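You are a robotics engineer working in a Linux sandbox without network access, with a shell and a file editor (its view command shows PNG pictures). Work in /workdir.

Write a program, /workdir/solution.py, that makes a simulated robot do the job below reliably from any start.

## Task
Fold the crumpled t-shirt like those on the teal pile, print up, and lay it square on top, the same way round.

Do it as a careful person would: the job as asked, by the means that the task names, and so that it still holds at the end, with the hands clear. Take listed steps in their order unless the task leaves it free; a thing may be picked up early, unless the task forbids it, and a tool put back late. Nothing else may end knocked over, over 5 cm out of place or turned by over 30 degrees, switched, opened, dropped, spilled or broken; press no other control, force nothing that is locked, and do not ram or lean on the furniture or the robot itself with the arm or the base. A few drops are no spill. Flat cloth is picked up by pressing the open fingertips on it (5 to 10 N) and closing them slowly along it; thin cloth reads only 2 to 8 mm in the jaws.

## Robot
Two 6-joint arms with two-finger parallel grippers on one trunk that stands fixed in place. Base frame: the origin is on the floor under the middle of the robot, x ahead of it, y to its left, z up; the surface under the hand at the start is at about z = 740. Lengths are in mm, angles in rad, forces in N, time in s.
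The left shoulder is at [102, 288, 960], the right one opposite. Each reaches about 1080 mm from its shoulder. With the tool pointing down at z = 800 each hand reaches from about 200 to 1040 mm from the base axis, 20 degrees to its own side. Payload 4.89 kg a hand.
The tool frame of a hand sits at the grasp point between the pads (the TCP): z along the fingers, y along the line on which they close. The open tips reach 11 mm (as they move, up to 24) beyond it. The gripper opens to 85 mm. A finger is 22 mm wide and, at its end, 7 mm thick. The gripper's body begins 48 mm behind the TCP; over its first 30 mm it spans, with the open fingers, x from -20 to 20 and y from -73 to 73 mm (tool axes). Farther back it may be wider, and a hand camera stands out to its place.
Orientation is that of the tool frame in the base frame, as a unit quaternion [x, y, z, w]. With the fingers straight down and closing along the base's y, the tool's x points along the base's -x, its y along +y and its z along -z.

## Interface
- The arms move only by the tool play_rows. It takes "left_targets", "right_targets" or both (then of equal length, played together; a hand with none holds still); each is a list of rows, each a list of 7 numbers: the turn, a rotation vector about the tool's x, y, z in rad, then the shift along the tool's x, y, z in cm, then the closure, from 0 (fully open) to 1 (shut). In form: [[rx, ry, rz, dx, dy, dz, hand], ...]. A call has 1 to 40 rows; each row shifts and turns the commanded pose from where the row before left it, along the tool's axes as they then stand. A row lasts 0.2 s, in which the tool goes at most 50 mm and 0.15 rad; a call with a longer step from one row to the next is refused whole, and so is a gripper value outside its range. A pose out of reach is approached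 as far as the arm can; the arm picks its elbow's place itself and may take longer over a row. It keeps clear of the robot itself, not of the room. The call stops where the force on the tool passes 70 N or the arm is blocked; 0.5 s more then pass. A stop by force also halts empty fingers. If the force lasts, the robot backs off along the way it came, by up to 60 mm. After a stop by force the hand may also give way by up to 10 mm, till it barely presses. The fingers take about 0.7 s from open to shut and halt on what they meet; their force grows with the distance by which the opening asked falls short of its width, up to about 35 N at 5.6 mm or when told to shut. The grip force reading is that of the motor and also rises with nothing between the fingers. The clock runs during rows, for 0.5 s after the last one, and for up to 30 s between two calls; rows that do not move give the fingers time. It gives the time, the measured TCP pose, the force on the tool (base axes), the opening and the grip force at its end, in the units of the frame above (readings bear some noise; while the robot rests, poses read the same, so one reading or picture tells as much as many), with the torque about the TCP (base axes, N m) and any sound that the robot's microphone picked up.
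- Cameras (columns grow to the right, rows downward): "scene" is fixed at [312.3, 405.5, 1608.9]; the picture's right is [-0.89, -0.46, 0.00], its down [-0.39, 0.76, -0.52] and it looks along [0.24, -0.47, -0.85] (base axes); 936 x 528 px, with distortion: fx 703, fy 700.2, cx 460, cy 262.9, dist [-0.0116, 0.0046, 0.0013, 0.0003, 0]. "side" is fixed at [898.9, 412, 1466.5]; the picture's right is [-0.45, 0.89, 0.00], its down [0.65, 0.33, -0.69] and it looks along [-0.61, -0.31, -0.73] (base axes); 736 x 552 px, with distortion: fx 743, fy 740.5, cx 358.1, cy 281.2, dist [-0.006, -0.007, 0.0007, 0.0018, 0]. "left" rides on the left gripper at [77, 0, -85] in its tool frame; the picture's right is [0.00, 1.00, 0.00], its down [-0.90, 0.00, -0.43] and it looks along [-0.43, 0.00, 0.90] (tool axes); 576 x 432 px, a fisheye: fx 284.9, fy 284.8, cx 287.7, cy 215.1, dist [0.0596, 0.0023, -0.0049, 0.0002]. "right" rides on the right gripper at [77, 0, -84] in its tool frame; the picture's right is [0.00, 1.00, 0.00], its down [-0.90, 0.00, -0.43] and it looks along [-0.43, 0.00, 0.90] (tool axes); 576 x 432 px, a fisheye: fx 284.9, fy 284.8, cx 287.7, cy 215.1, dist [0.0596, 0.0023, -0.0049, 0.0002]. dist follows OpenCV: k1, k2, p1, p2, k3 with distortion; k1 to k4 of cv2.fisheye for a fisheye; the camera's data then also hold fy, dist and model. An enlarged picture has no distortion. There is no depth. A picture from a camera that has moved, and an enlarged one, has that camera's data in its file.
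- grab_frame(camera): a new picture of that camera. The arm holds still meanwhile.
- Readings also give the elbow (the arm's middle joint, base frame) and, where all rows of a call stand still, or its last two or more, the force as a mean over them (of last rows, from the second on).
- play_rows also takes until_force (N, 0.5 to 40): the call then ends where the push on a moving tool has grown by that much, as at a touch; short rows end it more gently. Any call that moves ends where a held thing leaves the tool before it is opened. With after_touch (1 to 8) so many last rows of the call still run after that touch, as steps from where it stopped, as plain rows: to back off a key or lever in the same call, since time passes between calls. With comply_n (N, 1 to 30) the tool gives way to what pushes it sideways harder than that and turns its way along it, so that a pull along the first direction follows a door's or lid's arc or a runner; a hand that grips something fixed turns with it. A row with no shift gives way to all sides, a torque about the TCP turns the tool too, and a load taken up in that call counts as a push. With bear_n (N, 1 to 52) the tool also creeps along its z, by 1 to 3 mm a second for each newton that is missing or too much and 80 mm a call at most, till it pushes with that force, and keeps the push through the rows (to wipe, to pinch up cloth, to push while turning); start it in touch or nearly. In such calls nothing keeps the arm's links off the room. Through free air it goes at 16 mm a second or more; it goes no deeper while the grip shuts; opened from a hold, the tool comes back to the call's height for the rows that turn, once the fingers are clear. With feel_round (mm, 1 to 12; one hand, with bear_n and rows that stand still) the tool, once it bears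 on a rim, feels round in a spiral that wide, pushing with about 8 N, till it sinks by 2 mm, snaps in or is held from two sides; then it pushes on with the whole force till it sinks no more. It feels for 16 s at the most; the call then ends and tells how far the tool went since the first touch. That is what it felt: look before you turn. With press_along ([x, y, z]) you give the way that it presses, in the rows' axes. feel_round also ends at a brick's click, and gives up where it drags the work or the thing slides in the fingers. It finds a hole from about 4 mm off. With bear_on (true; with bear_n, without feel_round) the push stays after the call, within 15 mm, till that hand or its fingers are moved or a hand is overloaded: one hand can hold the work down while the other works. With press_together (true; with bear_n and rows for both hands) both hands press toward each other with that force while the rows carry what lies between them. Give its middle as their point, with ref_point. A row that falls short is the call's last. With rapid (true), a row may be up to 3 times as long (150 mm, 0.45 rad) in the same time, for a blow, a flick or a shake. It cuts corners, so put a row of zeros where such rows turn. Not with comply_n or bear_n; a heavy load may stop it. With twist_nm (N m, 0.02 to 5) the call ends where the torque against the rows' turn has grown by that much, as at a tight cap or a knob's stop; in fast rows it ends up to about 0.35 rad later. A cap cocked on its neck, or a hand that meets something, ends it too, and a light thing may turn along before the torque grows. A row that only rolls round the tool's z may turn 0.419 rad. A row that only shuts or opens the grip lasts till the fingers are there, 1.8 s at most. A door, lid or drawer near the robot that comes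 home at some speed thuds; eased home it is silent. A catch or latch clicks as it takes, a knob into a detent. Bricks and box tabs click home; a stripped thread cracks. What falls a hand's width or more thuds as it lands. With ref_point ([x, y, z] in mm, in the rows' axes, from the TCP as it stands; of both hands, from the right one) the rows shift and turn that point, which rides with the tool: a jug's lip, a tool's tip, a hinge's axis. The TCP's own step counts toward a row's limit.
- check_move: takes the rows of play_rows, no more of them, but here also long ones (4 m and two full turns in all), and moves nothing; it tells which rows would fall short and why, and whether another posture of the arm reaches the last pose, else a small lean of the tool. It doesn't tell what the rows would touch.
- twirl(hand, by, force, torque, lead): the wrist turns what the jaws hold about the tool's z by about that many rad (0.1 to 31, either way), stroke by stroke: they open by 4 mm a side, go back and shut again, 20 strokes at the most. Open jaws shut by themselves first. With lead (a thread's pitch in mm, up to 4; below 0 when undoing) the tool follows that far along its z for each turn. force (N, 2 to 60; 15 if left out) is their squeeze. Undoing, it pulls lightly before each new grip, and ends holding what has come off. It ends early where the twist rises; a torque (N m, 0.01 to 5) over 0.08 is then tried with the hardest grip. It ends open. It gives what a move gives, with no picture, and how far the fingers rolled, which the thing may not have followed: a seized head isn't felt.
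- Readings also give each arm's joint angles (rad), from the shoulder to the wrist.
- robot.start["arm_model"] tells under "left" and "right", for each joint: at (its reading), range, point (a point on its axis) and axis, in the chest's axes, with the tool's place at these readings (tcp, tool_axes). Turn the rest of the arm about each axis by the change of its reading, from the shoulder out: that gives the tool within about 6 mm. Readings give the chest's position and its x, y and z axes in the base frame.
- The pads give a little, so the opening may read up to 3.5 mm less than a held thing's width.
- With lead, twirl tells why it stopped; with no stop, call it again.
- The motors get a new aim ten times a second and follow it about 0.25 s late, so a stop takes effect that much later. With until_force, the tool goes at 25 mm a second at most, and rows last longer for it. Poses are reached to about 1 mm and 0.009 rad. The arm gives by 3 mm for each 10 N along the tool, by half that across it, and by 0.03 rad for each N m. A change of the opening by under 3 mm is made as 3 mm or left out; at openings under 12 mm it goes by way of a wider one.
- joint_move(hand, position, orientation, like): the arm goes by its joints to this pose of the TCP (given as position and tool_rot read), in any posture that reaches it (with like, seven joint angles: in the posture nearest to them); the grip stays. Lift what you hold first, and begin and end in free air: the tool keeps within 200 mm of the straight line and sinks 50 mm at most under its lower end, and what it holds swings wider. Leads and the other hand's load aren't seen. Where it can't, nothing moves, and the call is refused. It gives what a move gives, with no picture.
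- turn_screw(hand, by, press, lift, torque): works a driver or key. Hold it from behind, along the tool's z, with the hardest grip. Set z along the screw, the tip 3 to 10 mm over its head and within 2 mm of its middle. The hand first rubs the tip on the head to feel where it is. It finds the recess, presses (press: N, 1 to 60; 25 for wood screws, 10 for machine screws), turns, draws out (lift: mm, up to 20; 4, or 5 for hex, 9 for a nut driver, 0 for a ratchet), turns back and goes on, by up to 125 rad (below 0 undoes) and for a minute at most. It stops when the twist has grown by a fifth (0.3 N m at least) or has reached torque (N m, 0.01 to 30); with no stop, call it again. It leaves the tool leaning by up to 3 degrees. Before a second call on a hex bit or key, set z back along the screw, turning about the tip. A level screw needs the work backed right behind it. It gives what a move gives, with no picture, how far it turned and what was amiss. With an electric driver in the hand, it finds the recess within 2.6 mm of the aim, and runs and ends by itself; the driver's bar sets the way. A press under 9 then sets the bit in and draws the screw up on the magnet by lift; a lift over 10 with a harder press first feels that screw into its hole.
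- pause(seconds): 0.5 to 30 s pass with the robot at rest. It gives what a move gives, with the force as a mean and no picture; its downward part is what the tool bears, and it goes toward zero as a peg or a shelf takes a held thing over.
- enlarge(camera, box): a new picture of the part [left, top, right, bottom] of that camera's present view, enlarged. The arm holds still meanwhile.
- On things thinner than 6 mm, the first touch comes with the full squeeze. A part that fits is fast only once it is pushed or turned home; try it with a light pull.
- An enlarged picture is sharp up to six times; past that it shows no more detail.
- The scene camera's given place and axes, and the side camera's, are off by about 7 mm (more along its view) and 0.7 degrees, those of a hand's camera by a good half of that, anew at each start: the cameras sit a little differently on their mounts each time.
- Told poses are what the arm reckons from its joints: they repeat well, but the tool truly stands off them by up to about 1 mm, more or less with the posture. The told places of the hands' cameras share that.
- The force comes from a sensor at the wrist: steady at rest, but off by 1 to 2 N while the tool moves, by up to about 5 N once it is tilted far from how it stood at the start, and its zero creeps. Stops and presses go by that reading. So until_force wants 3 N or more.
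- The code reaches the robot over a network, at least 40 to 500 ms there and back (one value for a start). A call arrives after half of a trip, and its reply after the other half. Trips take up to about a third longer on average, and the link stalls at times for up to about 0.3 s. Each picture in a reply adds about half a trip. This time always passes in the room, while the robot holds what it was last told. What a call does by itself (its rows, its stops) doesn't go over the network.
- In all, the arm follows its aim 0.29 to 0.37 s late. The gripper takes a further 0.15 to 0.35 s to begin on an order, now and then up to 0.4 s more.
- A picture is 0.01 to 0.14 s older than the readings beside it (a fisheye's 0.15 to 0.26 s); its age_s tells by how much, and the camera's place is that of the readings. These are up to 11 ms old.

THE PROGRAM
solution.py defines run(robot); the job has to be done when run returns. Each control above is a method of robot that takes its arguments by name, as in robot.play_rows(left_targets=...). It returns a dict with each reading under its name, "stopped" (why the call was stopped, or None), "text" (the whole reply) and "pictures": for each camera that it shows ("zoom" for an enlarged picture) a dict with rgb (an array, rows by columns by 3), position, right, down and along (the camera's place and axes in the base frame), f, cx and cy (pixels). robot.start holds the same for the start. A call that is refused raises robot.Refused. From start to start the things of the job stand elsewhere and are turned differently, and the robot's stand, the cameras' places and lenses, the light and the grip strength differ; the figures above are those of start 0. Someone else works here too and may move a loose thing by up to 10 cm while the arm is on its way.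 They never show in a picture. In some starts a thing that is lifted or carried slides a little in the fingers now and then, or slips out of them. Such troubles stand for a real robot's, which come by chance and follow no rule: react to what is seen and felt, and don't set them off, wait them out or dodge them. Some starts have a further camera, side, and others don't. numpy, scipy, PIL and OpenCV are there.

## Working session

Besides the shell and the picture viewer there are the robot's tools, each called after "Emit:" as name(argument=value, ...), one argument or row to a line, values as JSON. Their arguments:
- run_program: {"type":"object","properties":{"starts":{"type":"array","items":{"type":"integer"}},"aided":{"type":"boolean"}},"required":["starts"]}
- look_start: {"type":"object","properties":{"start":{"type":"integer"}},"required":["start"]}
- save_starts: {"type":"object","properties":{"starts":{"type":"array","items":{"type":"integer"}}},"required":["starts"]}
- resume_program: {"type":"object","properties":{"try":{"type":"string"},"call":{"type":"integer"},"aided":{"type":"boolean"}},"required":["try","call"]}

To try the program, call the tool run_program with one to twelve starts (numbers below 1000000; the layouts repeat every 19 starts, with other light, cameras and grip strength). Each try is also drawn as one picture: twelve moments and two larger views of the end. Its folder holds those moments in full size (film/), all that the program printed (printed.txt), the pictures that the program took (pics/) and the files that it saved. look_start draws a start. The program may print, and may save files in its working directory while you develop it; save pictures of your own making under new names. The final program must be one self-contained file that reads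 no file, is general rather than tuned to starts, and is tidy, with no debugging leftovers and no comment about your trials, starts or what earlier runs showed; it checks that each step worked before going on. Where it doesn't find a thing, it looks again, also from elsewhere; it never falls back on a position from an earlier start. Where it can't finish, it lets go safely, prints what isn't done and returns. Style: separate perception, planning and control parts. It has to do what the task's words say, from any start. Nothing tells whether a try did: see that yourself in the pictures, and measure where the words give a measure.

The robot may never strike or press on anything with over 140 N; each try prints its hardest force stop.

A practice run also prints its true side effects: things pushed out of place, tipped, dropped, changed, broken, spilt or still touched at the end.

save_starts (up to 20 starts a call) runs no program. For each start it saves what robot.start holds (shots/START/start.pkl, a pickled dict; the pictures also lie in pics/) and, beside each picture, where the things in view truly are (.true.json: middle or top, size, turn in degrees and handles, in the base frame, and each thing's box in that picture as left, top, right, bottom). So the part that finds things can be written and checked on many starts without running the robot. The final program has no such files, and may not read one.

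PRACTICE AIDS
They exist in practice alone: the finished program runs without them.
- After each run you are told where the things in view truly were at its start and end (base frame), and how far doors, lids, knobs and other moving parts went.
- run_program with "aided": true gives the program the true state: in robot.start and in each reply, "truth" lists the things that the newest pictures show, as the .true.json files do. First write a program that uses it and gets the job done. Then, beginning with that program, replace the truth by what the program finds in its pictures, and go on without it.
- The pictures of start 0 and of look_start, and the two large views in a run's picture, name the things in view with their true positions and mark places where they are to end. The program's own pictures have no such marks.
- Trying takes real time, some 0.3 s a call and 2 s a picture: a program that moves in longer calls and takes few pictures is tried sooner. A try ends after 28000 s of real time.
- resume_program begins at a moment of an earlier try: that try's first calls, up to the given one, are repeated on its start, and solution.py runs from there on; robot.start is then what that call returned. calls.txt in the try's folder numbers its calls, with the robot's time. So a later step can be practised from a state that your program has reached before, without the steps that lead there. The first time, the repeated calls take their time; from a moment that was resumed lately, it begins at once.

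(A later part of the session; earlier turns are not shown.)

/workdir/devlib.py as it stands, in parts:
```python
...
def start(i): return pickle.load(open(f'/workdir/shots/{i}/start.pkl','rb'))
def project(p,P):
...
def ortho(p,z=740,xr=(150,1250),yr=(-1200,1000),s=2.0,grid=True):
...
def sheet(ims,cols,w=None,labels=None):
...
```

```bash
cd /workdir; ls -R runs/002_start0 | head -60; cut -c1-600 runs/002_start0/printed.txt; cat runs/002_start0/calls.txt | cut -c1-200
```

```text
runs/002_start0:
calls.txt
film
film.png
pics
printed.txt
solution.py

runs/002_start0/film:
00_0s.png
01_0s.png
02_5s.png
03_5s.png
04_5s.png
05_9s.png
06_9s.png
07_12s.png
08_12s.png
09_12s.png
10_15s.png
11_15s.png

runs/002_start0/pics:
000_left.json
000_left.png
000_right.json
000_right.png
000_scene.json
000_scene.png
000_side.json
000_side.png
006_scene.json
006_scene.png
007_right.json
007_right.png
008_side.json
008_side.png
010_scene.json
010_scene.png
011_right.json
011_right.png
012_side.json
012_side.png
/workdir/runs/002_start0 posix.uname_result(sysname='Linux', nodename='vm', release='7.3.0-fc-v793', version='#1 SMP PREEMPT_DYNAMIC Tue Jan  1 00:00:00 UTC 1980', machine='x86_64') ['.link', 'solution.py', 'printed.txt', 'pics'] True ['Refused', '__class__', '__delattr__', '__dict__', '__dir__', '__doc__', '__eq__', '__firstlineno__', '__format__', '__ge__', '__getattr__', '__getattribute__', '__getstate__', '__gt__', '__hash__', '__init__', '__init_subclass__', '__le__', '__lt__', '__module__', '__ne__', '__new__', '__reduce__', '__reduce_ex__', '__repr__', '__setattr__', '__sizeof__', '__st
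[{'name': 'teal t-shirt', 'centre': [607.0, 203.0, 781.0], 'corners': [[490.0, 290.0, 752.0], [556.0, 101.0, 769.0], [739.0, 153.0, 742.0], [653.0, 313.0, 747.0]], 'top_z': 881.0, 'own_corners': [[494.0, 290.0, 742.0], [614.0, 220.0, 741.0], [500.0, 159.0, 743.0], [569.0, 300.0, 741.0]], 'lies_open': 0.13, 'neck': [736.0, 146.0, 749.0]}]
move real 2 clock 3.0 stop None ('l', [606.8, 204.2, 950.0], [0.3, -0.1, -0.2], 85.1) ('r', [499.5, -297.1, 1099.5], [0.4, 0.4, 0.0], 85.1) []
move real 14 clock 5.2 stop None ('l', [606.8, 202.0, 820.1], [-0.4, 0.4, 1.1], 85.1) ('r', [499.5, -297.2, 1099.5], [0.3, 0.6, 0.0], 85.1) []
move real 31 clock 6.7 stop None ('l', [607.0, 203.1, 820.5], [0.0, -0.3, 1.1], 35.1) ('r', [499.5, -297.2, 1099.5], [0.4, 0.5, 0.1], 85.1) []
clock: 6.7
left_position: [607.0, 203.1, 820.5]
left_tool_rot: [0.0, 1.0, -0.001, -0.001]
left_contact_force: [0.0, -0.3, 1.1]
left_ft_torque: [0.02, 0.03, -0.01]
left_finger_gap: 35.1
left_grip_force: 2.3
left_joint angles: [0.147, 0.475, 0.0, 1.874, 2.349, 1.569, 0.147]
left_elbow: [251.0, 384.9, 1337.9]
right_position: [499.5, -297.2, 1099.5]
right_tool_rot: [0.0, 1.0, 0.0, 0.0]
right_contact_force: [0.4, 0.5, 0.1]
right_ft_torque: [-0.07, 0.06, 0.0]
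right_finger_gap: 85.1
right_grip_force: 0.1
right_joint angles: [-0.026, -0.127, 0.0, 1.801, 1.674, 1.571, -0.024]
right_elbow: [6.0, -411.9, 1382.2]
left joints allow a turn about the tool's z of: [3.142, -2.793]
chest position: [-0.1, -0.0, 960.1]
chest axes: [[1.0, 0.0, 0.0], [0.0, 1.0, 0.0], [0.0, 0.0, 1.0]]
move real 56 clock 9.2 stop None ('l', [606.5, 202.8, 1200.0], [-0.2, 0.1, -1.6], 9.7) ('r', [499.5, -297.1, 1099.5], [0.0, 0.5, 0.1], 85.1) []
57.9426052570343 [{'name': 'teal t-shirt', 'centre': [607.0, 198.0, 1034.0], 'corners': [[487.0, 199.0, 955.0], [610.0, 80.0, 903.0], [712.0, 188.0, 855.0], [640.0, 314.0, 865.0]], 'top_z': 1224.0, 'own_corners': [[505.0, 198.0, 928.0], [611.0, 186.0, 1019.0], [606.0, 126.0, 885.0], [554.0, 233.0, 823.0]], 'lies_open': 0.09, 'neck': [666.0, 242.0, 854.0]}, {'name': 'folded teal t-shirt', 'centre': [502.0, -374.0, 769.0], 'size': [286.0, 372.0, 20.0], 'yaw': -89.0, 'tilt': 0, 'foot_top_z': [760.0, 779.0]}, {'name': 'folded teal t-shirt', 'centre': [519.0, -369.0, 749.0], 'size': [286.0, 372.0, 
59.85035848617554 [{'name': 'teal t-shirt', 'centre': [607.0, 198.0, 1034.0], 'corners': [[488.0, 199.0, 955.0], [602.0, 80.0, 905.0], [712.0, 188.0, 855.0], [643.0, 313.0, 865.0]], 'top_z': 1224.0, 'own_corners': [[506.0, 198.0, 928.0], [611.0, 187.0, 1019.0], [602.0, 126.0, 886.0], [560.0, 230.0, 822.0]], 'lies_open': 0.09, 'neck': [667.0, 242.0, 854.0]}, {'name': 'folded teal t-shirt', 'centre': [502.0, -374.0, 769.0], 'size': [286.0, 372.0, 20.0], 'yaw': -89.0, 'tilt': 0, 'foot_top_z': [760.0, 779.0]}, {'name': 'folded teal t-shirt', 'centre': [519.0, -369.0, 749.0], 'size': [286.0, 372.0,
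62.03254270553589 [{'name': 'teal t-shirt', 'centre': [607.0, 198.0, 1033.0], 'corners': [[488.0, 196.0, 955.0], [601.0, 84.0, 903.0], [711.0, 197.0, 854.0], [636.0, 316.0, 866.0]], 'top_z': 1223.0, 'own_corners': [[507.0, 194.0, 928.0], [612.0, 187.0, 1019.0], [602.0, 130.0, 885.0], [566.0, 223.0, 821.0]], 'lies_open': 0.08, 'neck': [664.0, 249.0, 854.0]}, {'name': 'folded teal t-shirt', 'centre': [502.0, -374.0, 769.0], 'size': [286.0, 372.0, 20.0], 'yaw': -89.0, 'tilt': 0, 'foot_top_z': [760.0, 779.0]}, {'name': 'folded teal t-shirt', 'centre': [519.0, -369.0, 749.0], 'size': [286.0, 372.0,
move real 86 clock 12.2 stop None ('l', [606.7, 202.3, 1384.5], [0.4, -0.5, -1.6], 9.7) ('r', [569.3, -328.8, 1099.8], [-0.1, -0.1, -0.4], 85.1) []
87.911212682724 [{'name': 'teal t-shirt', 'centre': [607.0, 199.0, 1218.0], 'corners': [[491.0, 197.0, 1138.0], [610.0, 83.0, 1086.0], [707.0, 204.0, 1037.0], [629.0, 319.0, 1051.0]], 'top_z': 1408.0, 'own_corners': [[509.0, 195.0, 1112.0], [612.0, 187.0, 1203.0], [606.0, 129.0, 1068.0], [562.0, 224.0, 1007.0]], 'lies_open': 0.08, 'neck': [658.0, 251.0, 1038.0]}, {'name': 'folded teal t-shirt', 'centre': [502.0, -374.0, 769.0], 'size': [286.0, 372.0, 20.0], 'yaw': -89.0, 'tilt': 0, 'foot_top_z': [760.0, 779.0]}, {'name': 'folded teal t-shirt', 'centre': [519.0, -369.0, 749.0], 'size': [286.0, 
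91.33931255340576 [{'name': 'teal t-shirt', 'centre': [606.0, 199.0, 1218.0], 'corners': [[490.0, 194.0, 1138.0], [607.0, 84.0, 1087.0], [708.0, 205.0, 1037.0], [628.0, 321.0, 1052.0]], 'top_z': 1408.0, 'own_corners': [[508.0, 192.0, 1112.0], [612.0, 187.0, 1203.0], [604.0, 130.0, 1069.0], [563.0, 227.0, 1007.0]], 'lies_open': 0.08, 'neck': [658.0, 252.0, 1038.0]}, {'name': 'folded teal t-shirt', 'centre': [502.0, -374.0, 769.0], 'size': [286.0, 372.0, 20.0], 'yaw': -89.0, 'tilt': 0, 'foot_top_z': [760.0, 779.0]}, {'name': 'folded teal t-shirt', 'centre': [519.0, -369.0, 749.0], 'size': [286.0
93.75005316734314 [{'name': 'teal t-shirt', 'centre': [606.0, 199.0, 1218.0], 'corners': [[487.0, 194.0, 1140.0], [608.0, 86.0, 1086.0], [711.0, 203.0, 1038.0], [628.0, 320.0, 1051.0]], 'top_z': 1408.0, 'own_corners': [[506.0, 192.0, 1113.0], [611.0, 187.0, 1203.0], [605.0, 132.0, 1068.0], [561.0, 225.0, 1007.0]], 'lies_open': 0.08, 'neck': [661.0, 252.0, 1039.0]}, {'name': 'folded teal t-shirt', 'centre': [502.0, -374.0, 769.0], 'size': [286.0, 372.0, 20.0], 'yaw': -89.0, 'tilt': 0, 'foot_top_z': [760.0, 779.0]}, {'name': 'folded teal t-shirt', 'centre': [519.0, -369.0, 749.0], 'size': [286.0
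pause real 116 clock 15.2 stop None ('l', [606.5, 202.6, 1385.1], [0.4, -0.4, -1.3], 9.7) ('r', [569.1, -329.0, 1099.8], [-0.2, -0.3, -0.3], 85.1) []
clock: 15.2
left_position: [606.5, 202.6, 1385.1]
left_tool_rot: [-0.001, 1.0, -0.001, 0.002]
left_contact_force: [0.4, -0.4, -1.3]
left_mean force: [0.24, -0.49, -1.32]
left_ft_torque: [0.06, 0.07, 0.03]
left_finger_gap: 9.7
left_grip_force: 34.4
left_joint angles: [0.148, 0.606, 0.0, 0.021, 0.63, 1.571, 0.15]
left_elbow: [297.9, 377.2, 1309.0]
right_position: [569.1, -329.0, 1099.8]
right_tool_rot: [-0.398, 0.811, 0.301, 0.304]
right_contact_force: [-0.2, -0.3, -0.3]
right_mean force: [-0.09, -0.3, -0.23]
right_ft_torque: [0.03, -0.02, 0.01]
right_finger_gap: 85.1
right_grip_force: 0.1
right_joint angles: [-0.489, -0.091, 0.0, 1.95, 1.672, 0.7, -1.489]
right_elbow: [29.8, -396.0, 1383.0]
chest position: [-0.1, -0.0, 960.1]
chest axes: [[1.0, 0.0, 0.0], [0.0, 1.0, 0.0], [0.0, 0.0, 1.0]]
1 3.0 s play_rows
2 5.2 s play_rows
3 6.7 s play_rows
4 9.2 s play_rows
5 9.3 s grab_frame
6 9.5 s grab_frame
7 9.6 s grab_frame
8 12.2 s play_rows
9 12.3 s grab_frame
10 12.4 s grab_frame
11 12.6 s grab_frame
12 15.2 s pause
```

View /workdir/runs/002_start0/film.png

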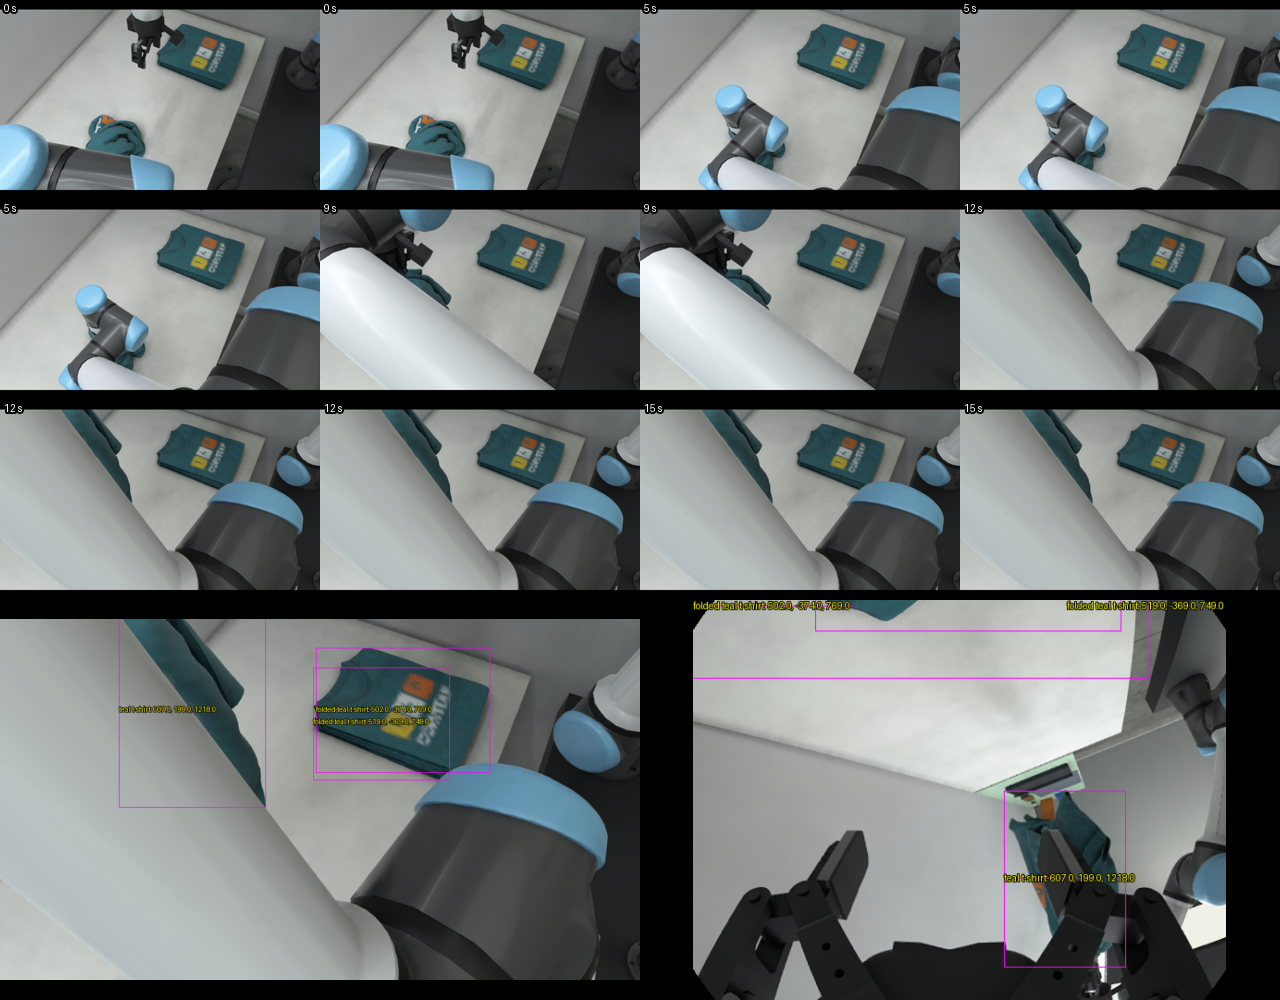

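```bash
cd /workdir; which gcc cc g++ clang tcc rustc go as ld; python3 - <<'EOF'
import pkgutil
print([m.name for m in pkgutil.iter_modules() if 'site-packages' in str(m.module_finder)])
EOF
lscpu | grep -E "Model name|Flags" | cut -c1-400
python3 -c "
from devlib import *
ims=[]
for i in (9,12,14,17,5,7):
    s=start(i); a=ortho(s['pictures']['left'],s=4,xr=(50,1400),yr=(-1300,1000),grid=False); b=ortho(s['pictures']['right'],s=4,xr=(50,1400),yr=(-1300,1000),grid=False); c=ortho(s['pictures']['scene'],s=4,xr=(50,1400),yr=(-1300,1000),grid=False)
    m=np.maximum(np.maximum(a,b),c)
    for x in range(100,1400,100):
        for y in range(-1200,1000,100): cv2.circle(m,((1000-y)//4,(1400-x)//4),2 if (x%500==0 and y%500==0) else 1,(0,0,255),-1)
    ims.append(m)
cv2.imwrite('v/a.png',sheet(ims,2,labels=[9,12,14,17,5,7]))
"
```

```text
['OpenGL', 'PIL', 'absl', 'etils', 'fsspec', 'glfw', 'importlib_resources', 'mujoco', 'numpy', 'scipy', 'typing_extensions', 'zipp']which: no gcc in (/usr/local/sbin:/usr/local/bin:/usr/sbin:/usr/bin:/sbin:/bin)
which: no cc in (/usr/local/sbin:/usr/local/bin:/usr/sbin:/usr/bin:/sbin:/bin)
which: no g++ in (/usr/local/sbin:/usr/local/bin:/usr/sbin:/usr/bin:/sbin:/bin)
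which: no clang in (/usr/local/sbin:/usr/local/bin:/usr/sbin:/usr/bin:/sbin:/bin)
which: no tcc in (/usr/local/sbin:/usr/local/bin:/usr/sbin:/usr/bin:/sbin:/bin)
which: no rustc in (/usr/local/sbin:/usr/local/bin:/usr/sbin:/usr/bin:/sbin:/bin)
which: no go in (/usr/local/sbin:/usr/local/bin:/usr/sbin:/usr/bin:/sbin:/bin)
which: no as in (/usr/local/sbin:/usr/local/bin:/usr/sbin:/usr/bin:/sbin:/bin)
which: no ld in (/usr/local/sbin:/usr/local/bin:/usr/sbin:/usr/bin:/sbin:/bin)
bash: lscpu: command not found
```

View /workdir/v/a.png

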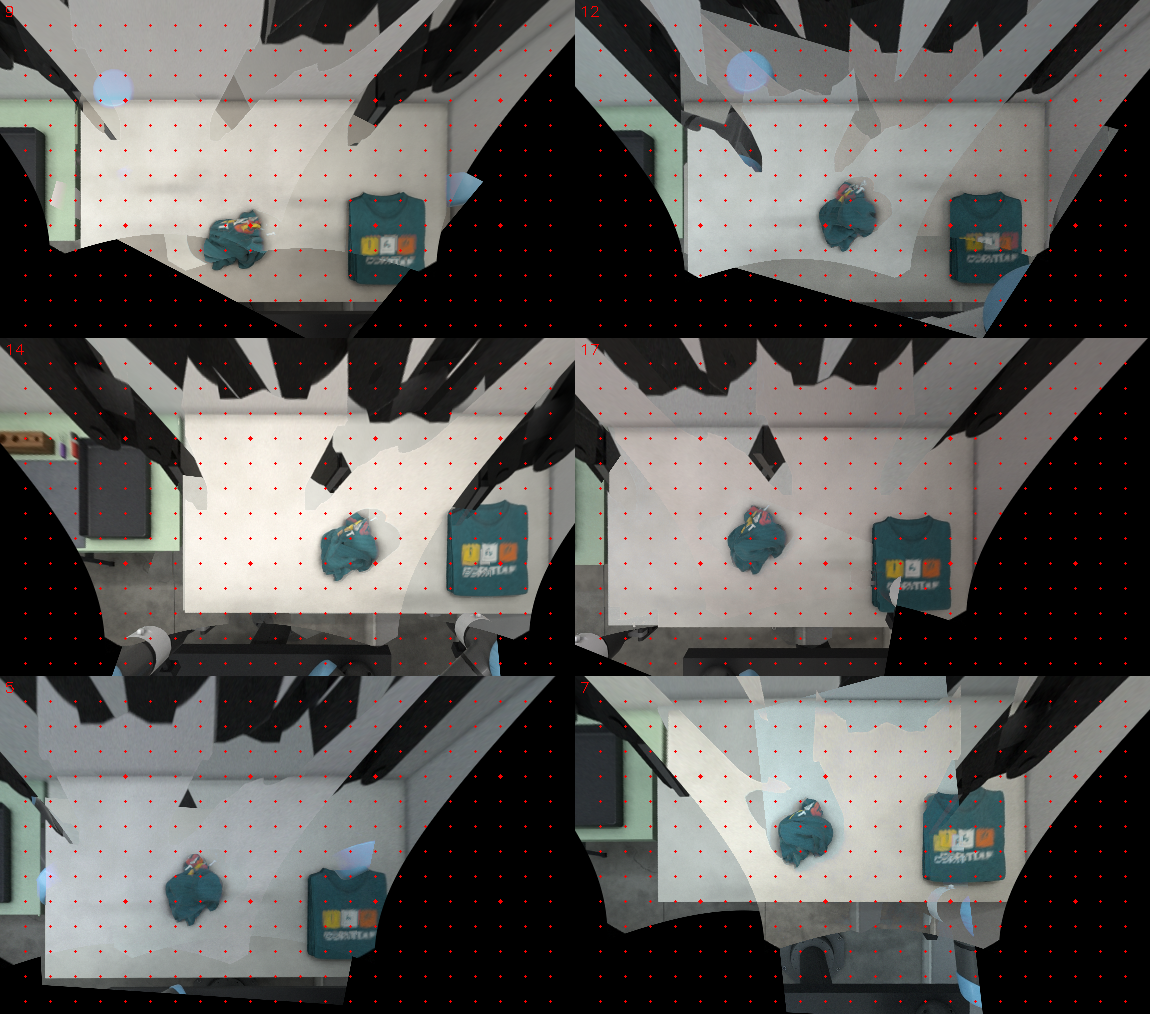

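```bash
cd /workdir; mkdir -p parts; cat > parts/kin.py <<'EOF'
import numpy as np
from scipy.spatial.transform import Rotation as Rot
EOF
cat > kin.py <<'EOF'
import numpy as np, math
from scipy.spatial.transform import Rotation as Rot
def turn(axis,a):
    x,y,z=axis; c,s=math.cos(a),math.sin(a); t=1-c
    return np.array([[t*x*x+c,t*x*y-s*z,t*x*z+s*y],[t*x*y+s*z,t*y*y+c,t*y*z-s*x],[t*x*z-s*y,t*y*z+s*x,t*z*z+c]])
X,Y,Z=np.eye(3)
DOWN=np.diag([-1.,1,-1])
def tool(yaw=0,tilt=0,roll=0): return turn(Z,yaw)@turn(Y,-tilt)@DOWN@turn(Z,roll)
def rotvec(R): return Rot.from_matrix(R).as_rotvec()
class Arm:
    def __init__(s,start,h):
        m=start['arm_model'][h]; s.live=[i for i,a in enumerate(m['axis']) if np.linalg.norm(a)>.5]
        C=np.array(start['chest axes']).T; o=np.array(start['chest position'])
        s.at=np.array(m['at'])[s.live]; s.range=np.array(m['range'])[s.live]
        s.point=np.array(m['point'])[s.live]@C.T+o; s.axis=np.array(m['axis'])[s.live]@C.T
        s.axis/=np.linalg.norm(s.axis,axis=1)[:,None]
        s.tcp=C@m['tcp']+o; s.R=C@np.array(m['tool_axes']).T
    def fk(s,q):
        R=np.eye(3); t=np.zeros(3); P=[];A=[]
        for p,a,d in zip(s.point,s.axis,q-s.at):
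            P.append(R@p+t); A.append(R@a); Q=turn(a,d); t=t+R@(p-Q@p); R=R@Q
        return R@s.tcp+t,R@s.R,np.array(P),np.array(A)
    def ik(s,p,R,q,n=60):
        q=q.copy()
        for i in range(n):
            p1,R1,P,A=s.fk(q); e=np.r_[(p-p1)/300,rotvec(R@R1.T)]
            if np.abs(e).max()<2e-3: return q,True
            J=np.vstack([np.cross(A,p1-P).T/300,A.T])
            d=J.T@np.linalg.solve(J@J.T+1e-3*np.eye(6),e); d*=min(1,.3/np.abs(d).max())
            q=np.clip(q+d,s.range[:,0],s.range[:,1])
        return q,False
EOF
python3 -c "
from kin import *; from devlib import *
np.set_printoptions(precision=2,suppress=True,linewidth=150)
s=start(0); a=Arm(s,'left'); b=Arm(s,'right')
print(a.fk(np.array([0.148, 0.606, 0.021, 0.63, 1.571, 0.15]))[:3])
print(b.fk(np.array([-0.489, -0.091, 1.95, 1.672, 0.7, -1.489]))[:3])
print(a.fk(np.zeros(6))[2:],a.fk(np.zeros(6))[:2]); print(b.fk(np.zeros(6))[2:],b.fk(np.zeros(6))[:2])
for p,R in [([600,250,1700],tool(0,1.57)),([600,250,1750],tool(0,1.57)),([500,250,1750],tool(0,1.57)),([600,0,1700],tool(-.5,1.57)),([500,250,1600],tool(0,.8)),([1050,300,750],tool(0,.7)),([250,300,750],tool(0,0)),([250,0,750],tool(0,0)),([350,420,750],tool(0,0))]:
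    q,ok=a.ik(np.array(p,float),R,a.at); print(p,ok,q,a.fk(q)[2][2:].round().tolist())
"
```

```text
(array([ 606.59,  203.11, 1385.1 ]), array([[-1., -0.,  0.],
       [-0.,  1., -0.],
       [-0., -0., -1.]]), array([[  59.9 ,  420.  ,  960.1 ],
       [  39.55,  283.49,  960.1 ],
       [ 298.27,  377.35, 1309.38],
       [ 525.62,  343.45, 1626.83],
       [ 506.96,  217.92, 1626.83],
       [ 606.17,  203.12, 1527.1 ]]))
(array([ 568.57, -329.24, 1100.16]), array([[-0.5 , -0.83,  0.25],
       [-0.46,  0.5 ,  0.73],
       [-0.73,  0.25, -0.63]]), array([[  59.9 , -420.  ,  960.1 ],
       [ 124.71, -298.2 ,  960.1 ],
       [  29.08, -395.68, 1383.4 ],
       [ 360.8 , -572.22, 1271.92],
       [ 420.52, -460.08, 1271.91],
       [ 532.54, -433.1 , 1190.04]]))
(array([[  59.9 ,  420.  ,  960.1 ],
       [  59.91,  281.98,  960.1 ],
       [  59.91,  412.96, 1385.05],
       [  59.8 ,  412.95, 1776.99],
       [  59.85,  286.04, 1776.99],
       [ 159.86,  186.  , 1777.02]]), array([[ 0.,  0., -1.],
       [-0.,  1.,  0.],
       [-0.,  1., -0.],
       [ 0., -1., -0.],
       [ 1.,  0.,  0.],
       [-0.,  1., -0.]])) (array([ 159.84,   44.  , 1777.  ]), array([[-1.,  0.,  0.],
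       [-0., -0., -1.],
       [-0., -1.,  0.]]))
(array([[  59.9 , -420.  ,  960.1 ],
       [  59.9 , -282.03,  960.1 ],
       [  59.9 , -413.01, 1385.16],
       [  59.98, -413.05, 1777.11],
       [  60.02, -285.99, 1777.11],
       [ 159.96, -186.03, 1777.08]]), array([[ 0.,  0.,  1.],
       [-0.,  1.,  0.],
       [-0.,  1.,  0.],
       [ 0., -1., -0.],
       [-1., -0., -0.],
       [-0.,  1., -0.]])) (array([ 159.97,  -44.03, 1777.06]), array([[-1., -0., -0.],
       [-0.,  0.,  1.],
       [-0.,  1., -0.]]))
[600, 250, 1700] True [ 0.12 -0.03  1.02  2.56  1.69  0.  ] [[47.0, 414.0, 1385.0], [372.0, 376.0, 1600.0], [358.0, 250.0, 1600.0], [458.0, 250.0, 1700.0]]
[600, 250, 1750] True [0.12 0.07 0.76 2.39 1.69 0.  ] [[87.0, 410.0, 1384.0], [373.0, 376.0, 1650.0], [358.0, 250.0, 1650.0], [458.0, 250.0, 1750.0]]
[500, 250, 1750] True [ 0.17 -0.15  0.96  2.38  1.74  0.  ] [[-2.0, 423.0, 1381.0], [279.0, 375.0, 1650.0], [257.0, 250.0, 1650.0], [357.0, 250.0, 1750.0]]
[600, 0, 1700] True [0.44 0.26 0.69 2.52 1.51 0.  ] [[154.0, 367.0, 1371.0], [442.0, 231.0, 1600.0], [387.0, 116.0, 1600.0], [475.0, 68.0, 1700.0]]
[500, 250, 1600] True [ 0.13 -0.05  0.7   1.44  1.66  0.09] [[39.0, 416.0, 1385.0], [273.0, 385.0, 1697.0], [257.0, 259.0, 1697.0], [398.0, 250.0, 1699.0]]
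[1050, 300, 750] True [-0.02  1.33  0.75  2.78  1.56 -0.01] [[473.0, 420.0, 1061.0], [815.0, 426.0, 871.0], [817.0, 299.0, 871.0], [958.0, 300.0, 859.0]]
[250, 300, 750] False [-0.08  0.08  2.86  3.03  1.57 -0.08] [[96.0, 416.0, 1384.0], [172.0, 421.0, 999.0], [181.0, 295.0, 999.0], [289.0, 303.0, 908.0]]
[250, 0, 750] True [0.85 0.42 2.28 2.7  1.57 0.85] [[170.0, 284.0, 1347.0], [279.0, 159.0, 992.0], [184.0, 76.0, 992.0], [250.0, 0.0, 892.0]]
[350, 420, 750] True [-0.48  0.2   2.75  2.95  1.57 -0.48] [[137.0, 452.0, 1377.0], [203.0, 486.0, 992.0], [261.0, 374.0, 992.0], [350.0, 420.0, 892.0]]
```

```bash
cd /workdir; rm -rf parts; cat > xp.py <<'EOF'
# experiment helpers
import time, os, sys, re, numpy as np, cv2
from scipy import ndimage as ndi
from kin import *
from devlib import project, ortho
TZ=740.
H=('left','right')
def slerp(R0,R1,t): return R0@Rot.from_rotvec(rotvec(R0.T@R1)*t).as_matrix()
def A(*a): return np.array(a,float)
def start_no(): return int(re.search(r'start(\d+)',os.getcwd()).group(1))
def teal(rgb):
    im=cv2.GaussianBlur(rgb,(0,0),0.7).astype('f4')+1
    g=im.mean(2); w=np.median(im[g>np.percentile(g,70)],0); im=im/w
    r,gg,b=im[...,0],im[...,1],im[...,2]
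    t=(1-r/((gg+b)/2)>0.25)&(gg<0.8)&(gg>0.06)&(b/gg<1.45)
    pr=((r-b)/r>0.45)&(r>0.25)
    return t,pr
class Bot:
    def __init__(s,r):
        s.r=r; s.st=r.start; s.t0=time.time(); s.n=0
        s.grip={h:(0. if s.st[h+'_finger_gap']>80 else 1. if s.st[h+'_grip_force']>10 else 1-s.st[h+'_finger_gap']/85) for h in H}
        s.truth=None; s.pile=None; s.note(s.st)
    def note(s,st):
        for t in st.get('truth') or []:
            if t['name']=='teal t-shirt': s.truth=t
            elif t['centre'][2]>760 and 'folded' in t['name']: s.pile=np.array(t['centre'])
    def pose(s,h): return np.array(s.st[h+'_position'],float),Rot.from_quat(s.st[h+'_tool_rot']).as_matrix()
    def log(s,tag):
        st=s.st
        print(f"#{s.n} {tag} real {time.time()-s.t0:.0f} clk {st['clock']} stop {st['stopped']}",*[f"{h[0]} {np.round(st[h+'_position']).tolist()} F{st[h+'_contact_force']} gap {st[h+'_finger_gap']} gf {st[h+'_grip_force']}" for h in H],flush=True)
        extra=[l for l in st['text'].split('\n') if not re.match(r'(clock|left_|right_|chest|left joints|right joints)',l)]
        if extra: print('    ',extra)
    def play(s,paths,tag='',**kw):
        n=max(len(p) for p in paths.values())
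        for k in range(0,n,40):
            a={}
            for h,path in paths.items():
                path=list(path)+[path[-1]]*(n-len(path))
                p0,R0=s.pose(h); rows=[]
                for p,R,g in path[k:k+40]:
                    rows.append([float(x) for x in (*rotvec(R0.T@R),*(R0.T@(p-p0)/10),g)]); p0,R0=p,R
                a[h+'_targets']=rows; s.grip[h]=rows[-1][6]
            s.st=s.r.play_rows(**a,**kw); s.n+=1; s.log(tag)
    def paths(s,ways,step=45,ang=.14):
        """ways: hand -> list of (p,R,g) (None keeps); legs are played together"""
        cur={h:(*s.pose(h),s.grip[h]) for h in ways}; out={h:[] for h in ways}
        for i in range(max(len(w) for w in ways.values())):
            nx={}; n=1
            for h,w in ways.items():
                p,R,g=w[min(i,len(w)-1)]; p0,R0,g0=cur[h]
                nx[h]=(p0 if p is None else np.array(p,float),R0 if R is None else R,g0 if g is None else g)
                n=max(n,int(np.ceil(np.linalg.norm(nx[h][0]-p0)/step)),int(np.ceil(np.linalg.norm(rotvec(R0.T@nx[h][1]))/ang)))
            for h in ways:
                p0,R0,g0=cur[h]; p,R,g=nx[h]
                out[h]+=[(p0+(p-p0)*k/n,slerp(R0,R,k/n),g) for k in range(1,n+1)]
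            cur=nx
        return out
    def go(s,tag='',step=45,**ways):
        ways={h:(w if isinstance(w,list) else [w]) for h,w in ways.items()}
        if step>48: s.play(s.paths(ways,step,.14*step/48),tag,rapid=True)
        else: s.play(s.paths(ways,step),tag)
    def pic(s,cam):
        r=s.r.grab_frame(camera=cam); s.n+=1; s.note(r); t=s.truth
        if t: print(f'#{s.n} pic',cam,'open',t['lies_open'],'own',np.round(t['own_corners']).astype(int).tolist(),'neck',t['neck'],flush=True)
        return r['pictures'][cam]
    def zoom(s,cam,box):
        r=s.r.enlarge(camera=cam,box=[int(b) for b in box]); s.n+=1; print(f'#{s.n} zoom',cam,box); return r['pictures']['zoom']
    def pinch(s,spots,opening=50,force=7,z=TZ,rows=6,above=70):
        """spots: hand -> (xy,R)"""
        g0=1-opening/85
        s.go('over',100,**{h:[((*xy,max(z+above+40,min(s.pose(h)[0][2],z+250))),R,g0)] for h,(xy,R) in spots.items()})
        s.go('down',45,**{h:[((*xy,z+tip(opening)+25),R,g0),((*xy,z+tip(opening)+4),R,g0)] for h,(xy,R) in spots.items()})
        s.play({h:[(*s.pose(h),g0)]*3+[(*s.pose(h),g0+(1-g0)*k/rows) for k in range(1,rows+1)]+[(*s.pose(h),1)]*2 for h in spots},'pinch',bear_n=force)
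def tip(opening): return 11+13*(1-(opening/85)**2.4)
def look_pose(cam,tilt=.2,yaw=0):
    R=tool(yaw,tilt); return (np.array(cam,float)-R@A(77,0,-85),R,0)
def aim_pose(cam,at,lift=.3):
    """camera at cam, target `lift` rad above the picture's middle; picture's top is toward the floor"""
    d=np.array(at,float)-cam; yaw=np.arctan2(d[1],d[0]); tilt=np.arctan2(np.hypot(*d[:2]),-d[2])-.444+lift
    return look_pose(cam,tilt,yaw)
S=3.
def grid(room):
    xs=np.arange(room[0],room[1],S); ys=np.arange(room[2],room[3],S); return np.meshgrid(xs,ys,indexing='ij')
def cloth_pts(pic,room,pile):
    X,Y=grid(room); u,v=project(pic,np.stack([X,Y,X*0+TZ],-1)); t,pr=teal(pic['rgb'])
    m=cv2.remap((t|pr).astype('u1'),u.astype('f4'),v.astype('f4'),cv2.INTER_NEAREST)>0
    m&=~((Y<pile[1]+185)&(X<pile[0]+250))
    m=ndi.binary_opening(ndi.binary_closing(m,iterations=2),iterations=2)
    lab,n=ndi.label(m); m=ndi.binary_fill_holes(lab==1+np.argmax(ndi.sum(m,lab,range(1,n+1))))
    return np.c_[X[m],Y[m]]
def extreme(pts,d,inset=25):
    e=pts[np.argmax(pts@d)]; near=pts[np.linalg.norm(pts-e,axis=1)<70].mean(0); u=(near-e)/np.linalg.norm(near-e)
    return e+u*inset,u
def jaw_along(u,h,tilt=0):
    a=np.arctan2(u[1],u[0])-np.pi/2; a=(a+np.pi/2)%np.pi-np.pi/2
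    return tool(a,tilt)
EOF
cat > solution.py <<'EOF'
import sys; sys.path.insert(0,'/workdir')
from xp import *
def run(robot):
    b=Bot(robot); no=start_no(); c=np.array(b.truth['centre'])
    b.go('look',100,left=look_pose((c[0]-250,c[1]+300,1450)),right=look_pose((c[0]-250,c[1]-300,1450)))
    pl=b.pic('left'); pr=b.pic('right'); pile=b.pile; e=pile[0]-255
    room=(e,e+790,pile[1]-260,pile[1]+1180)
    u,v=project(pr,c); b.zoom('right',(u-50,v-38,u+50,v+38))
    u,v=project(pr,pile); b.zoom('right',(u-90,v-70,u+90,v+70))
    yc=np.clip(0,pile[1]+650,pile[1]+750); xc=max(e+230,560)
    pts=cloth_pts(pl,room,pile)
    d=[A(-1,0),A(1,0),A(0,1),A(-1,1),A(-1,-1),A(0,-1)][no%6]
    xy,u=extreme(pts,d,35)
    h='left'
    b.pinch({h:(xy,jaw_along(u,h))},60)
    for k in range(2):
        o='right' if h=='left' else 'left'; sg=1 if h=='left' else -1
        top=A(xc,yc-sg*150,1720); Rh=tool(-sg*.5,1.45)
        p=b.pose(h)[0]
        b.go('lift',70,**{h:[((p[0],p[1],1100),None,1),(top,Rh,1)],o:aim_pose(A(xc-150,yc-sg*650,1250),top-A(0,0,400),0)[:2]+(0,)})
        b.pic(o)
        b.play({h:[(top+A(0,0,z),Rh,1) for z in (-130,-260,-260,-130,0,0)*3]},'shake',rapid=True)
        b.st=robot.pause(seconds=1); b.n+=1; b.pic(o)
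        L=1720-min(np.array(b.truth['corners'])[:,2].min(),np.array(b.truth['own_corners'])[:,2].min())
        print('hang',L)
        b.go('lay',60,**{h:[((xc,yc-sg*300,TZ+L+30),tool(-sg*.5,1.2),1),((xc,yc+sg*380,TZ+max(L-560,150)),tool(0,0.3),1)],o:look_pose((xc-250,yc-sg*350,1400))})
        p=b.pic(o); u,v=project(p,A(xc,yc-sg*150,TZ)); b.zoom(o,(u-120,v-90,u+120,v+90))
        pts=cloth_pts(p,room,pile); xy,u=extreme(pts,A(0,-sg),25)
        b.pinch({o:(xy,jaw_along(u,o))},50)
        if k==0:
            b.go('up',45,**{o:(b.pose(o)[0]+A(0,0,80),None,1),h:(None,None,0)})
            h=o
    b.go('up',45,left=((xc,yc+380,1300),tool(),1),right=((xc,yc-380,1300),tool(),1))
    b.pic('scene'); b.pic('side')
    b.go('lay',45,left=[((e+620,yc+380,1200),tool(0,.5),1),((e+100,yc+400,790),tool(),1)],right=[((e+620,yc-380,1200),tool(0,.5),1),((e+100,yc-400,790),tool(),1)])
    b.go('open',45,left=[(None,None,0)]*4,right=[(None,None,0)]*4)
    b.go('look',100,left=look_pose((e+150,yc+300,1450)),right=look_pose((e+150,yc-300,1450)))
    b.pic('left'); p=b.pic('right'); u,v=project(p,A(e+300,yc,TZ)); b.zoom('right',(u-160,v-120,u+160,v+120))
EOF
```

```text
(no output)
```

Emit:
run_program(
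  starts=[0,1,2,3,4,5],
  aided=true,
)

```text
start 0: the program crashed; ended at 2 s after 3 calls; force stops 0; side effects: none; picture: runs/003_start0/film.png
truly, at the start (base frame, mm): teal t-shirt middle [607.0, 203.0, 781.0], its own corners (two of the hem, then the upper outer ends) [[494.0, 290.0, 742.0], [614.0, 220.0, 741.0], [500.0, 159.0, 743.0], [569.0, 300.0, 741.0]], the middle of its top edge [736.0, 146.0, 749.0], 13% lying open
truly, at the end (base frame, mm): teal t-shirt middle [607.0, 203.0, 781.0], its own corners (two of the hem, then the upper outer ends) [[494.0, 290.0, 742.0], [614.0, 220.0, 741.0], [500.0, 159.0, 743.0], [569.0, 300.0, 741.0]], the middle of its top edge [736.0, 146.0, 749.0], 13% lying open
#1 look real 1 clk 1.5 stop None l [450.0, 504.0, 1382.0] F[0.3, 0.0, -0.1] gap 85.1 gf 0.0 r [450.0, -96.0, 1381.0] F[0.4, 0.4, -0.5] gap 85.1 gf 0.1
#2 pic left open 0.13 own [[494, 290, 742], [614, 220, 741], [500, 159, 743], [569, 300, 741]] neck [736.0, 146.0, 749.0]
#3 pic right open 0.13 own [[494, 290, 742], [614, 220, 741], [500, 159, 743], [569, 300, 741]] neck [736.0, 146.0, 749.0]
Traceback (most recent call last):
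  File "solution.py", line 6, in run
    pl=b.pic('left'); pr=b.pic('right'); pile=b.pile; e=pile[0]-255
                                                        ~~~~^^^
TypeError: 'NoneType' object is not subscriptable

start 1: the program crashed; ended at 18 s after 11 calls; force stops 0; side effects: shop tee is still touched; picture: runs/003_start1/film.png
truly, at the start (base frame, mm): teal t-shirt middle [724.0, 5.0, 781.0], its own corners (two of the hem, then the upper outer ends) [[583.0, 25.0, 742.0], [721.0, 23.0, 741.0], [652.0, -85.0, 743.0], [643.0, 71.0, 741.0]], the middle of its top edge [864.0, 18.0, 749.0], 13% lying open; folded teal t-shirt middle [652.0, -624.0, 769.0], turned -89.0 degrees; folded teal t-shirt middle [669.0, -619.0, 749.0], turned -91.0 degrees
truly, at the end (base frame, mm): teal t-shirt middle [759.0, -19.0, 891.0], its own corners (two of the hem, then the upper outer ends) [[593.0, 32.0, 742.0], [776.0, 28.0, 863.0], [790.0, -109.0, 827.0], [703.0, 73.0, 741.0]], the middle of its top edge [821.0, -48.0, 855.0], 12% lying open
#1 look real 1 clk 1.7 stop None l [566.0, 305.0, 1381.0] F[0.3, 0.6, 0.5] gap 85.1 gf 0.1 r [566.0, -295.0, 1381.0] F[0.5, 0.1, -0.4] gap 85.1 gf 0.0
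#2 pic left open 0.13 own [[583, 25, 742], [721, 23, 741], [652, -85, 743], [643, 71, 741]] neck [864.0, 18.0, 749.0]
#3 pic right open 0.13 own [[583, 25, 742], [721, 23, 741], [652, -85, 743], [643, 71, 741]] neck [864.0, 18.0, 749.0]
#4 zoom right (np.float64(354.3243824389238), np.float64(98.92893905480585), np.float64(454.3243824389238), np.float64(174.92893905480585))
#5 zoom right (np.float64(67.44366452342206), np.float64(40.0767821748766), np.float64(247.44366452342206), np.float64(180.0767821748766))
#6 over real 9 clk 6.4 stop None l [784.0, -48.0, 987.0] F[0.2, 0.2, 0.1] gap 60.5 gf 0.0 r [566.0, -295.0, 1381.0] F[1.1, -0.1, -0.9] gap 85.1 gf 0.0
#7 down real 18 clk 8.7 stop None l [786.0, -50.0, 768.0] F[-1.0, -0.6, 10.3] gap 61.2 gf 2.7 r [566.0, -295.0, 1382.0] F[0.5, 0.1, -0.3] gap 85.1 gf 0.0
#8 pinch real 70 clk 13.5 stop None l [786.0, -50.0, 774.0] F[-2.0, 0.3, 7.7] gap 11.2 gf 36.5 r [566.0, -295.0, 1382.0] F[0.4, 0.1, -0.3] gap 85.1 gf 0.2
#9 lift real 103 clk 16.9 stop None l [786.0, -50.0, 1037.0] F[0.1, -0.4, -0.7] gap 10.8 gf 36.9 r [514.0, -495.0, 1308.0] F[3.4, 1.2, -3.4] gap 85.1 gf 0.1
     ['left hand out of reach, approached as far as the arm can: row 7 (row 7: joint 3 at its end (1 is at the shoulder); short by 20.0 mm and 0.0 rad)']
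#10 pic right open 0.12 own [[593, 32, 742], [776, 28, 863], [790, -108, 827], [703, 73, 741]] neck [821.0, -48.0, 855.0]
Traceback (most recent call last):
  File "solution.py", line 22, in run
    b.play({h:[(top+A(0,0,z),Rh,1) for z in (-130,-260,-260,-130,0,0)*3]},'shake',rapid=True)
    ~~~~~~^^^^^^^^^^^^^^^^^^^^^^^^^^^^^^^^^^^^^^^^^^^^^^^^^^^^^^^^^^^^^^^^^^^^^^^^^^^^^^^^^^^
  File "/workdir/xp.py", line 43, in play
    s.st=s.r.play_rows(**a,**kw); s.n+=1; s.log(tag)
         ~~~~~~~~~~~~~^^^^^^^^^^
Refused: row 1 steps farther than a row can; nothing moved

start 2: the program crashed; ended at 51 s after 23 calls; force stops 0; side effects: none; picture: runs/003_start2/film.png
truly, at the start (base frame, mm): teal t-shirt middle [582.0, 185.0, 781.0], its own corners (two of the hem, then the upper outer ends) [[457.0, 255.0, 742.0], [586.0, 203.0, 741.0], [483.0, 127.0, 743.0], [529.0, 276.0, 741.0]], the middle of its top edge [718.0, 149.0, 749.0], 13% lying open; folded teal t-shirt middle [502.0, -324.0, 769.0], turned -89.0 degrees
truly, at the end (base frame, mm): teal t-shirt middle [588.0, 596.0, 763.0], its own corners (two of the hem, then the upper outer ends) [[589.0, 482.0, 742.0], [475.0, 436.0, 746.0], [620.0, 315.0, 755.0], [555.0, 721.0, 744.0]], the middle of its top edge [612.0, 510.0, 750.0], 25% lying open
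right (np.float64(248.69250826524393), np.float64(46.76918558313713), np.float64(488.69250826524393), np.float64(226.76918558313713))
#17 over real 270 clk 38.8 stop None l [560.0, 707.0, 892.0] F[-0.6, -0.8, -1.0] gap 7.2 gf 29.7 r [574.0, 273.0, 1050.0] F[0.9, 0.3, 0.1] gap 50.5 gf 0.0
     ['right hand out of reach, approached as far as the arm can: row 5 (row 5: joint 3 at its end (1 is at the shoulder); short by 8.0 mm and 0.0 rad)']
#18 down real 287 clk 41.0 stop None l [560.0, 707.0, 892.0] F[0.0, -0.7, -0.1] gap 7.2 gf 29.7 r [602.0, 321.0, 851.0] F[0.8, 0.7, 0.2] gap 50.5 gf 0.0
     ['right hand out of reach, approached as far as the arm can: row 6 (row 6: joint 3 at its end (1 is at the shoulder); short by 30.0 mm and 0.017 rad)']
#19 pinch real 317 clk 45.6 stop None l [560.0, 707.0, 892.0] F[0.0, -0.8, 0.1] gap 7.2 gf 29.9 r [602.0, 321.0, 826.0] F[0.7, 0.3, 0.6] gap 0.0 gf 31.2
#20 up real 329 clk 47.2 stop None l [560.0, 707.0, 892.0] F[-0.5, 0.1, 0.7] gap 85.2 gf 0.1 r [601.0, 319.0, 875.0] F[1.1, 0.4, 0.1] gap 0.0 gf 31.3
     ['right hand out of reach, approached as far as the arm can: row 2 (row 2: joint 3 at its end (1 is at the shoulder); short by 31.0 mm and 0.0 rad)']
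#21 lift real 337 clk 49.8 stop None l [544.0, 729.0, 942.0] F[-0.5, -0.3, 0.0] gap 85.2 gf 0.1 r [599.0, 318.0, 894.0] F[0.0, 0.4, 0.5] gap 0.0 gf 31.3
     ['right hand out of reach, approached as far as the arm can: row 1 (row 1: joint 3 at its end (1 is at the shoulder); short by 10.0 mm and 0.0 rad)']
#22 pic left open 0.25 own [[589, 482, 742], [475, 436, 746], [620, 315, 755], [555, 721, 744]] neck [612.0, 510.0, 750.0]
Traceback (most recent call last):
  File "solution.py", line 22, in run
    b.play({h:[(top+A(0,0,z),Rh,1) for z in (-130,-260,-260,-130,0,0)*3]},'shake',rapid=True)
    ~~~~~~^^^^^^^^^^^^^^^^^^^^^^^^^^^^^^^^^^^^^^^^^^^^^^^^^^^^^^^^^^^^^^^^^^^^^^^^^^^^^^^^^^^
  File "/workdir/xp.py", line 43, in play
    s.st=s.r.play_rows(**a,**kw); s.n+=1; s.log(tag)
         ~~~~~~~~~~~~~^^^^^^^^^^
Refused: row 1 steps farther than a row can; nothing moved

start 3: the program crashed; ended at 3 s after 3 calls; force stops 0; side effects: none; picture: runs/003_start3/film.png
truly, at the start (base frame, mm): teal t-shirt middle [571.0, 191.0, 781.0], its own corners (two of the hem, then the upper outer ends) [[440.0, 248.0, 742.0], [573.0, 209.0, 741.0], [478.0, 123.0, 743.0], [510.0, 276.0, 741.0]], the middle of its top edge [710.0, 169.0, 749.0], 13% lying open
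truly, at the end (base frame, mm): teal t-shirt middle [571.0, 191.0, 781.0], its own corners (two of the hem, then the upper outer ends) [[440.0, 248.0, 742.0], [573.0, 209.0, 741.0], [478.0, 123.0, 743.0], [510.0, 276.0, 741.0]], the middle of its top edge [710.0, 169.0, 749.0], 13% lying open
#1 look real 1 clk 1.7 stop None l [413.0, 491.0, 1381.0] F[0.3, 0.0, -0.9] gap 85.1 gf 0.1 r [413.0, -109.0, 1382.0] F[0.4, -0.1, -0.6] gap 85.1 gf 0.0
#2 pic left open 0.13 own [[440, 248, 742], [573, 209, 741], [478, 123, 743], [510, 276, 741]] neck [710.0, 169.0, 749.0]
#3 pic right open 0.13 own [[440, 248, 742], [573, 209, 741], [478, 123, 743], [510, 276, 741]] neck [710.0, 169.0, 749.0]
Traceback (most recent call last):
  File "solution.py", line 6, in run
    pl=b.pic('left'); pr=b.pic('right'); pile=b.pile; e=pile[0]-255
                                                        ~~~~^^^
TypeError: 'NoneType' object is not subscriptable

start 4: the program crashed; ended at 2 s after 3 calls; force stops 0; side effects: none; picture: runs/003_start4/film.png
truly, at the start (base frame, mm): teal t-shirt middle [738.0, 65.0, 781.0], its own corners (two of the hem, then the upper outer ends) [[600.0, 103.0, 742.0], [737.0, 84.0, 741.0], [655.0, -15.0, 743.0], [665.0, 141.0, 741.0]], the middle of its top edge [878.0, 62.0, 749.0], 13% lying open
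truly, at the end (base frame, mm): teal t-shirt middle [738.0, 65.0, 781.0], its own corners (two of the hem, then the upper outer ends) [[600.0, 103.0, 742.0], [737.0, 84.0, 741.0], [655.0, -15.0, 743.0], [665.0, 141.0, 741.0]], the middle of its top edge [878.0, 62.0, 749.0], 13% lying open
#1 look real 2 clk 1.6 stop None l [580.0, 365.0, 1381.0] F[0.1, -0.1, -0.1] gap 85.2 gf 0.1 r [580.0, -235.0, 1381.0] F[-0.1, -0.1, -0.8] gap 85.2 gf 0.0
#2 pic left open 0.13 own [[600, 103, 742], [737, 84, 741], [655, -15, 743], [665, 141, 741]] neck [878.0, 62.0, 749.0]
#3 pic right open 0.13 own [[600, 103, 742], [737, 84, 741], [655, -15, 743], [665, 141, 741]] neck [878.0, 62.0, 749.0]
Traceback (most recent call last):
  File "solution.py", line 6, in run
    pl=b.pic('left'); pr=b.pic('right'); pile=b.pile; e=pile[0]-255
                                                        ~~~~^^^
TypeError: 'NoneType' object is not subscriptable

start 5: the program crashed; ended at 2 s after 3 calls; force stops 0; side effects: none; picture: runs/003_start5/film.png
truly, at the start (base frame, mm): teal t-shirt middle [545.0, 225.0, 781.0], its own corners (two of the hem, then the upper outer ends) [[405.0, 252.0, 742.0], [543.0, 244.0, 741.0], [469.0, 138.0, 743.0], [466.0, 295.0, 741.0]], the middle of its top edge [685.0, 234.0, 749.0], 13% lying open
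truly, at the end (base frame, mm): teal t-shirt middle [545.0, 225.0, 781.0], its own corners (two of the hem, then the upper outer ends) [[405.0, 252.0, 742.0], [543.0, 244.0, 741.0], [469.0, 138.0, 743.0], [466.0, 295.0, 741.0]], the middle of its top edge [685.0, 234.0, 749.0], 13% lying open
#1 look real 1 clk 1.6 stop None l [388.0, 524.0, 1381.0] F[-0.3, 0.0, -0.2] gap 85.2 gf 0.0 r [388.0, -75.0, 1382.0] F[0.6, 0.1, -0.5] gap 85.2 gf 0.0
#2 pic left open 0.13 own [[405, 252, 742], [543, 244, 741], [469, 138, 743], [466, 295, 741]] neck [685.0, 234.0, 749.0]
#3 pic right open 0.13 own [[405, 252, 742], [543, 244, 741], [469, 138, 743], [466, 295, 741]] neck [685.0, 234.0, 749.0]
Traceback (most recent call last):
  File "solution.py", line 6, in run
    pl=b.pic('left'); pr=b.pic('right'); pile=b.pile; e=pile[0]-255
                                                        ~~~~^^^
TypeError: 'NoneType' object is not subscriptable
```

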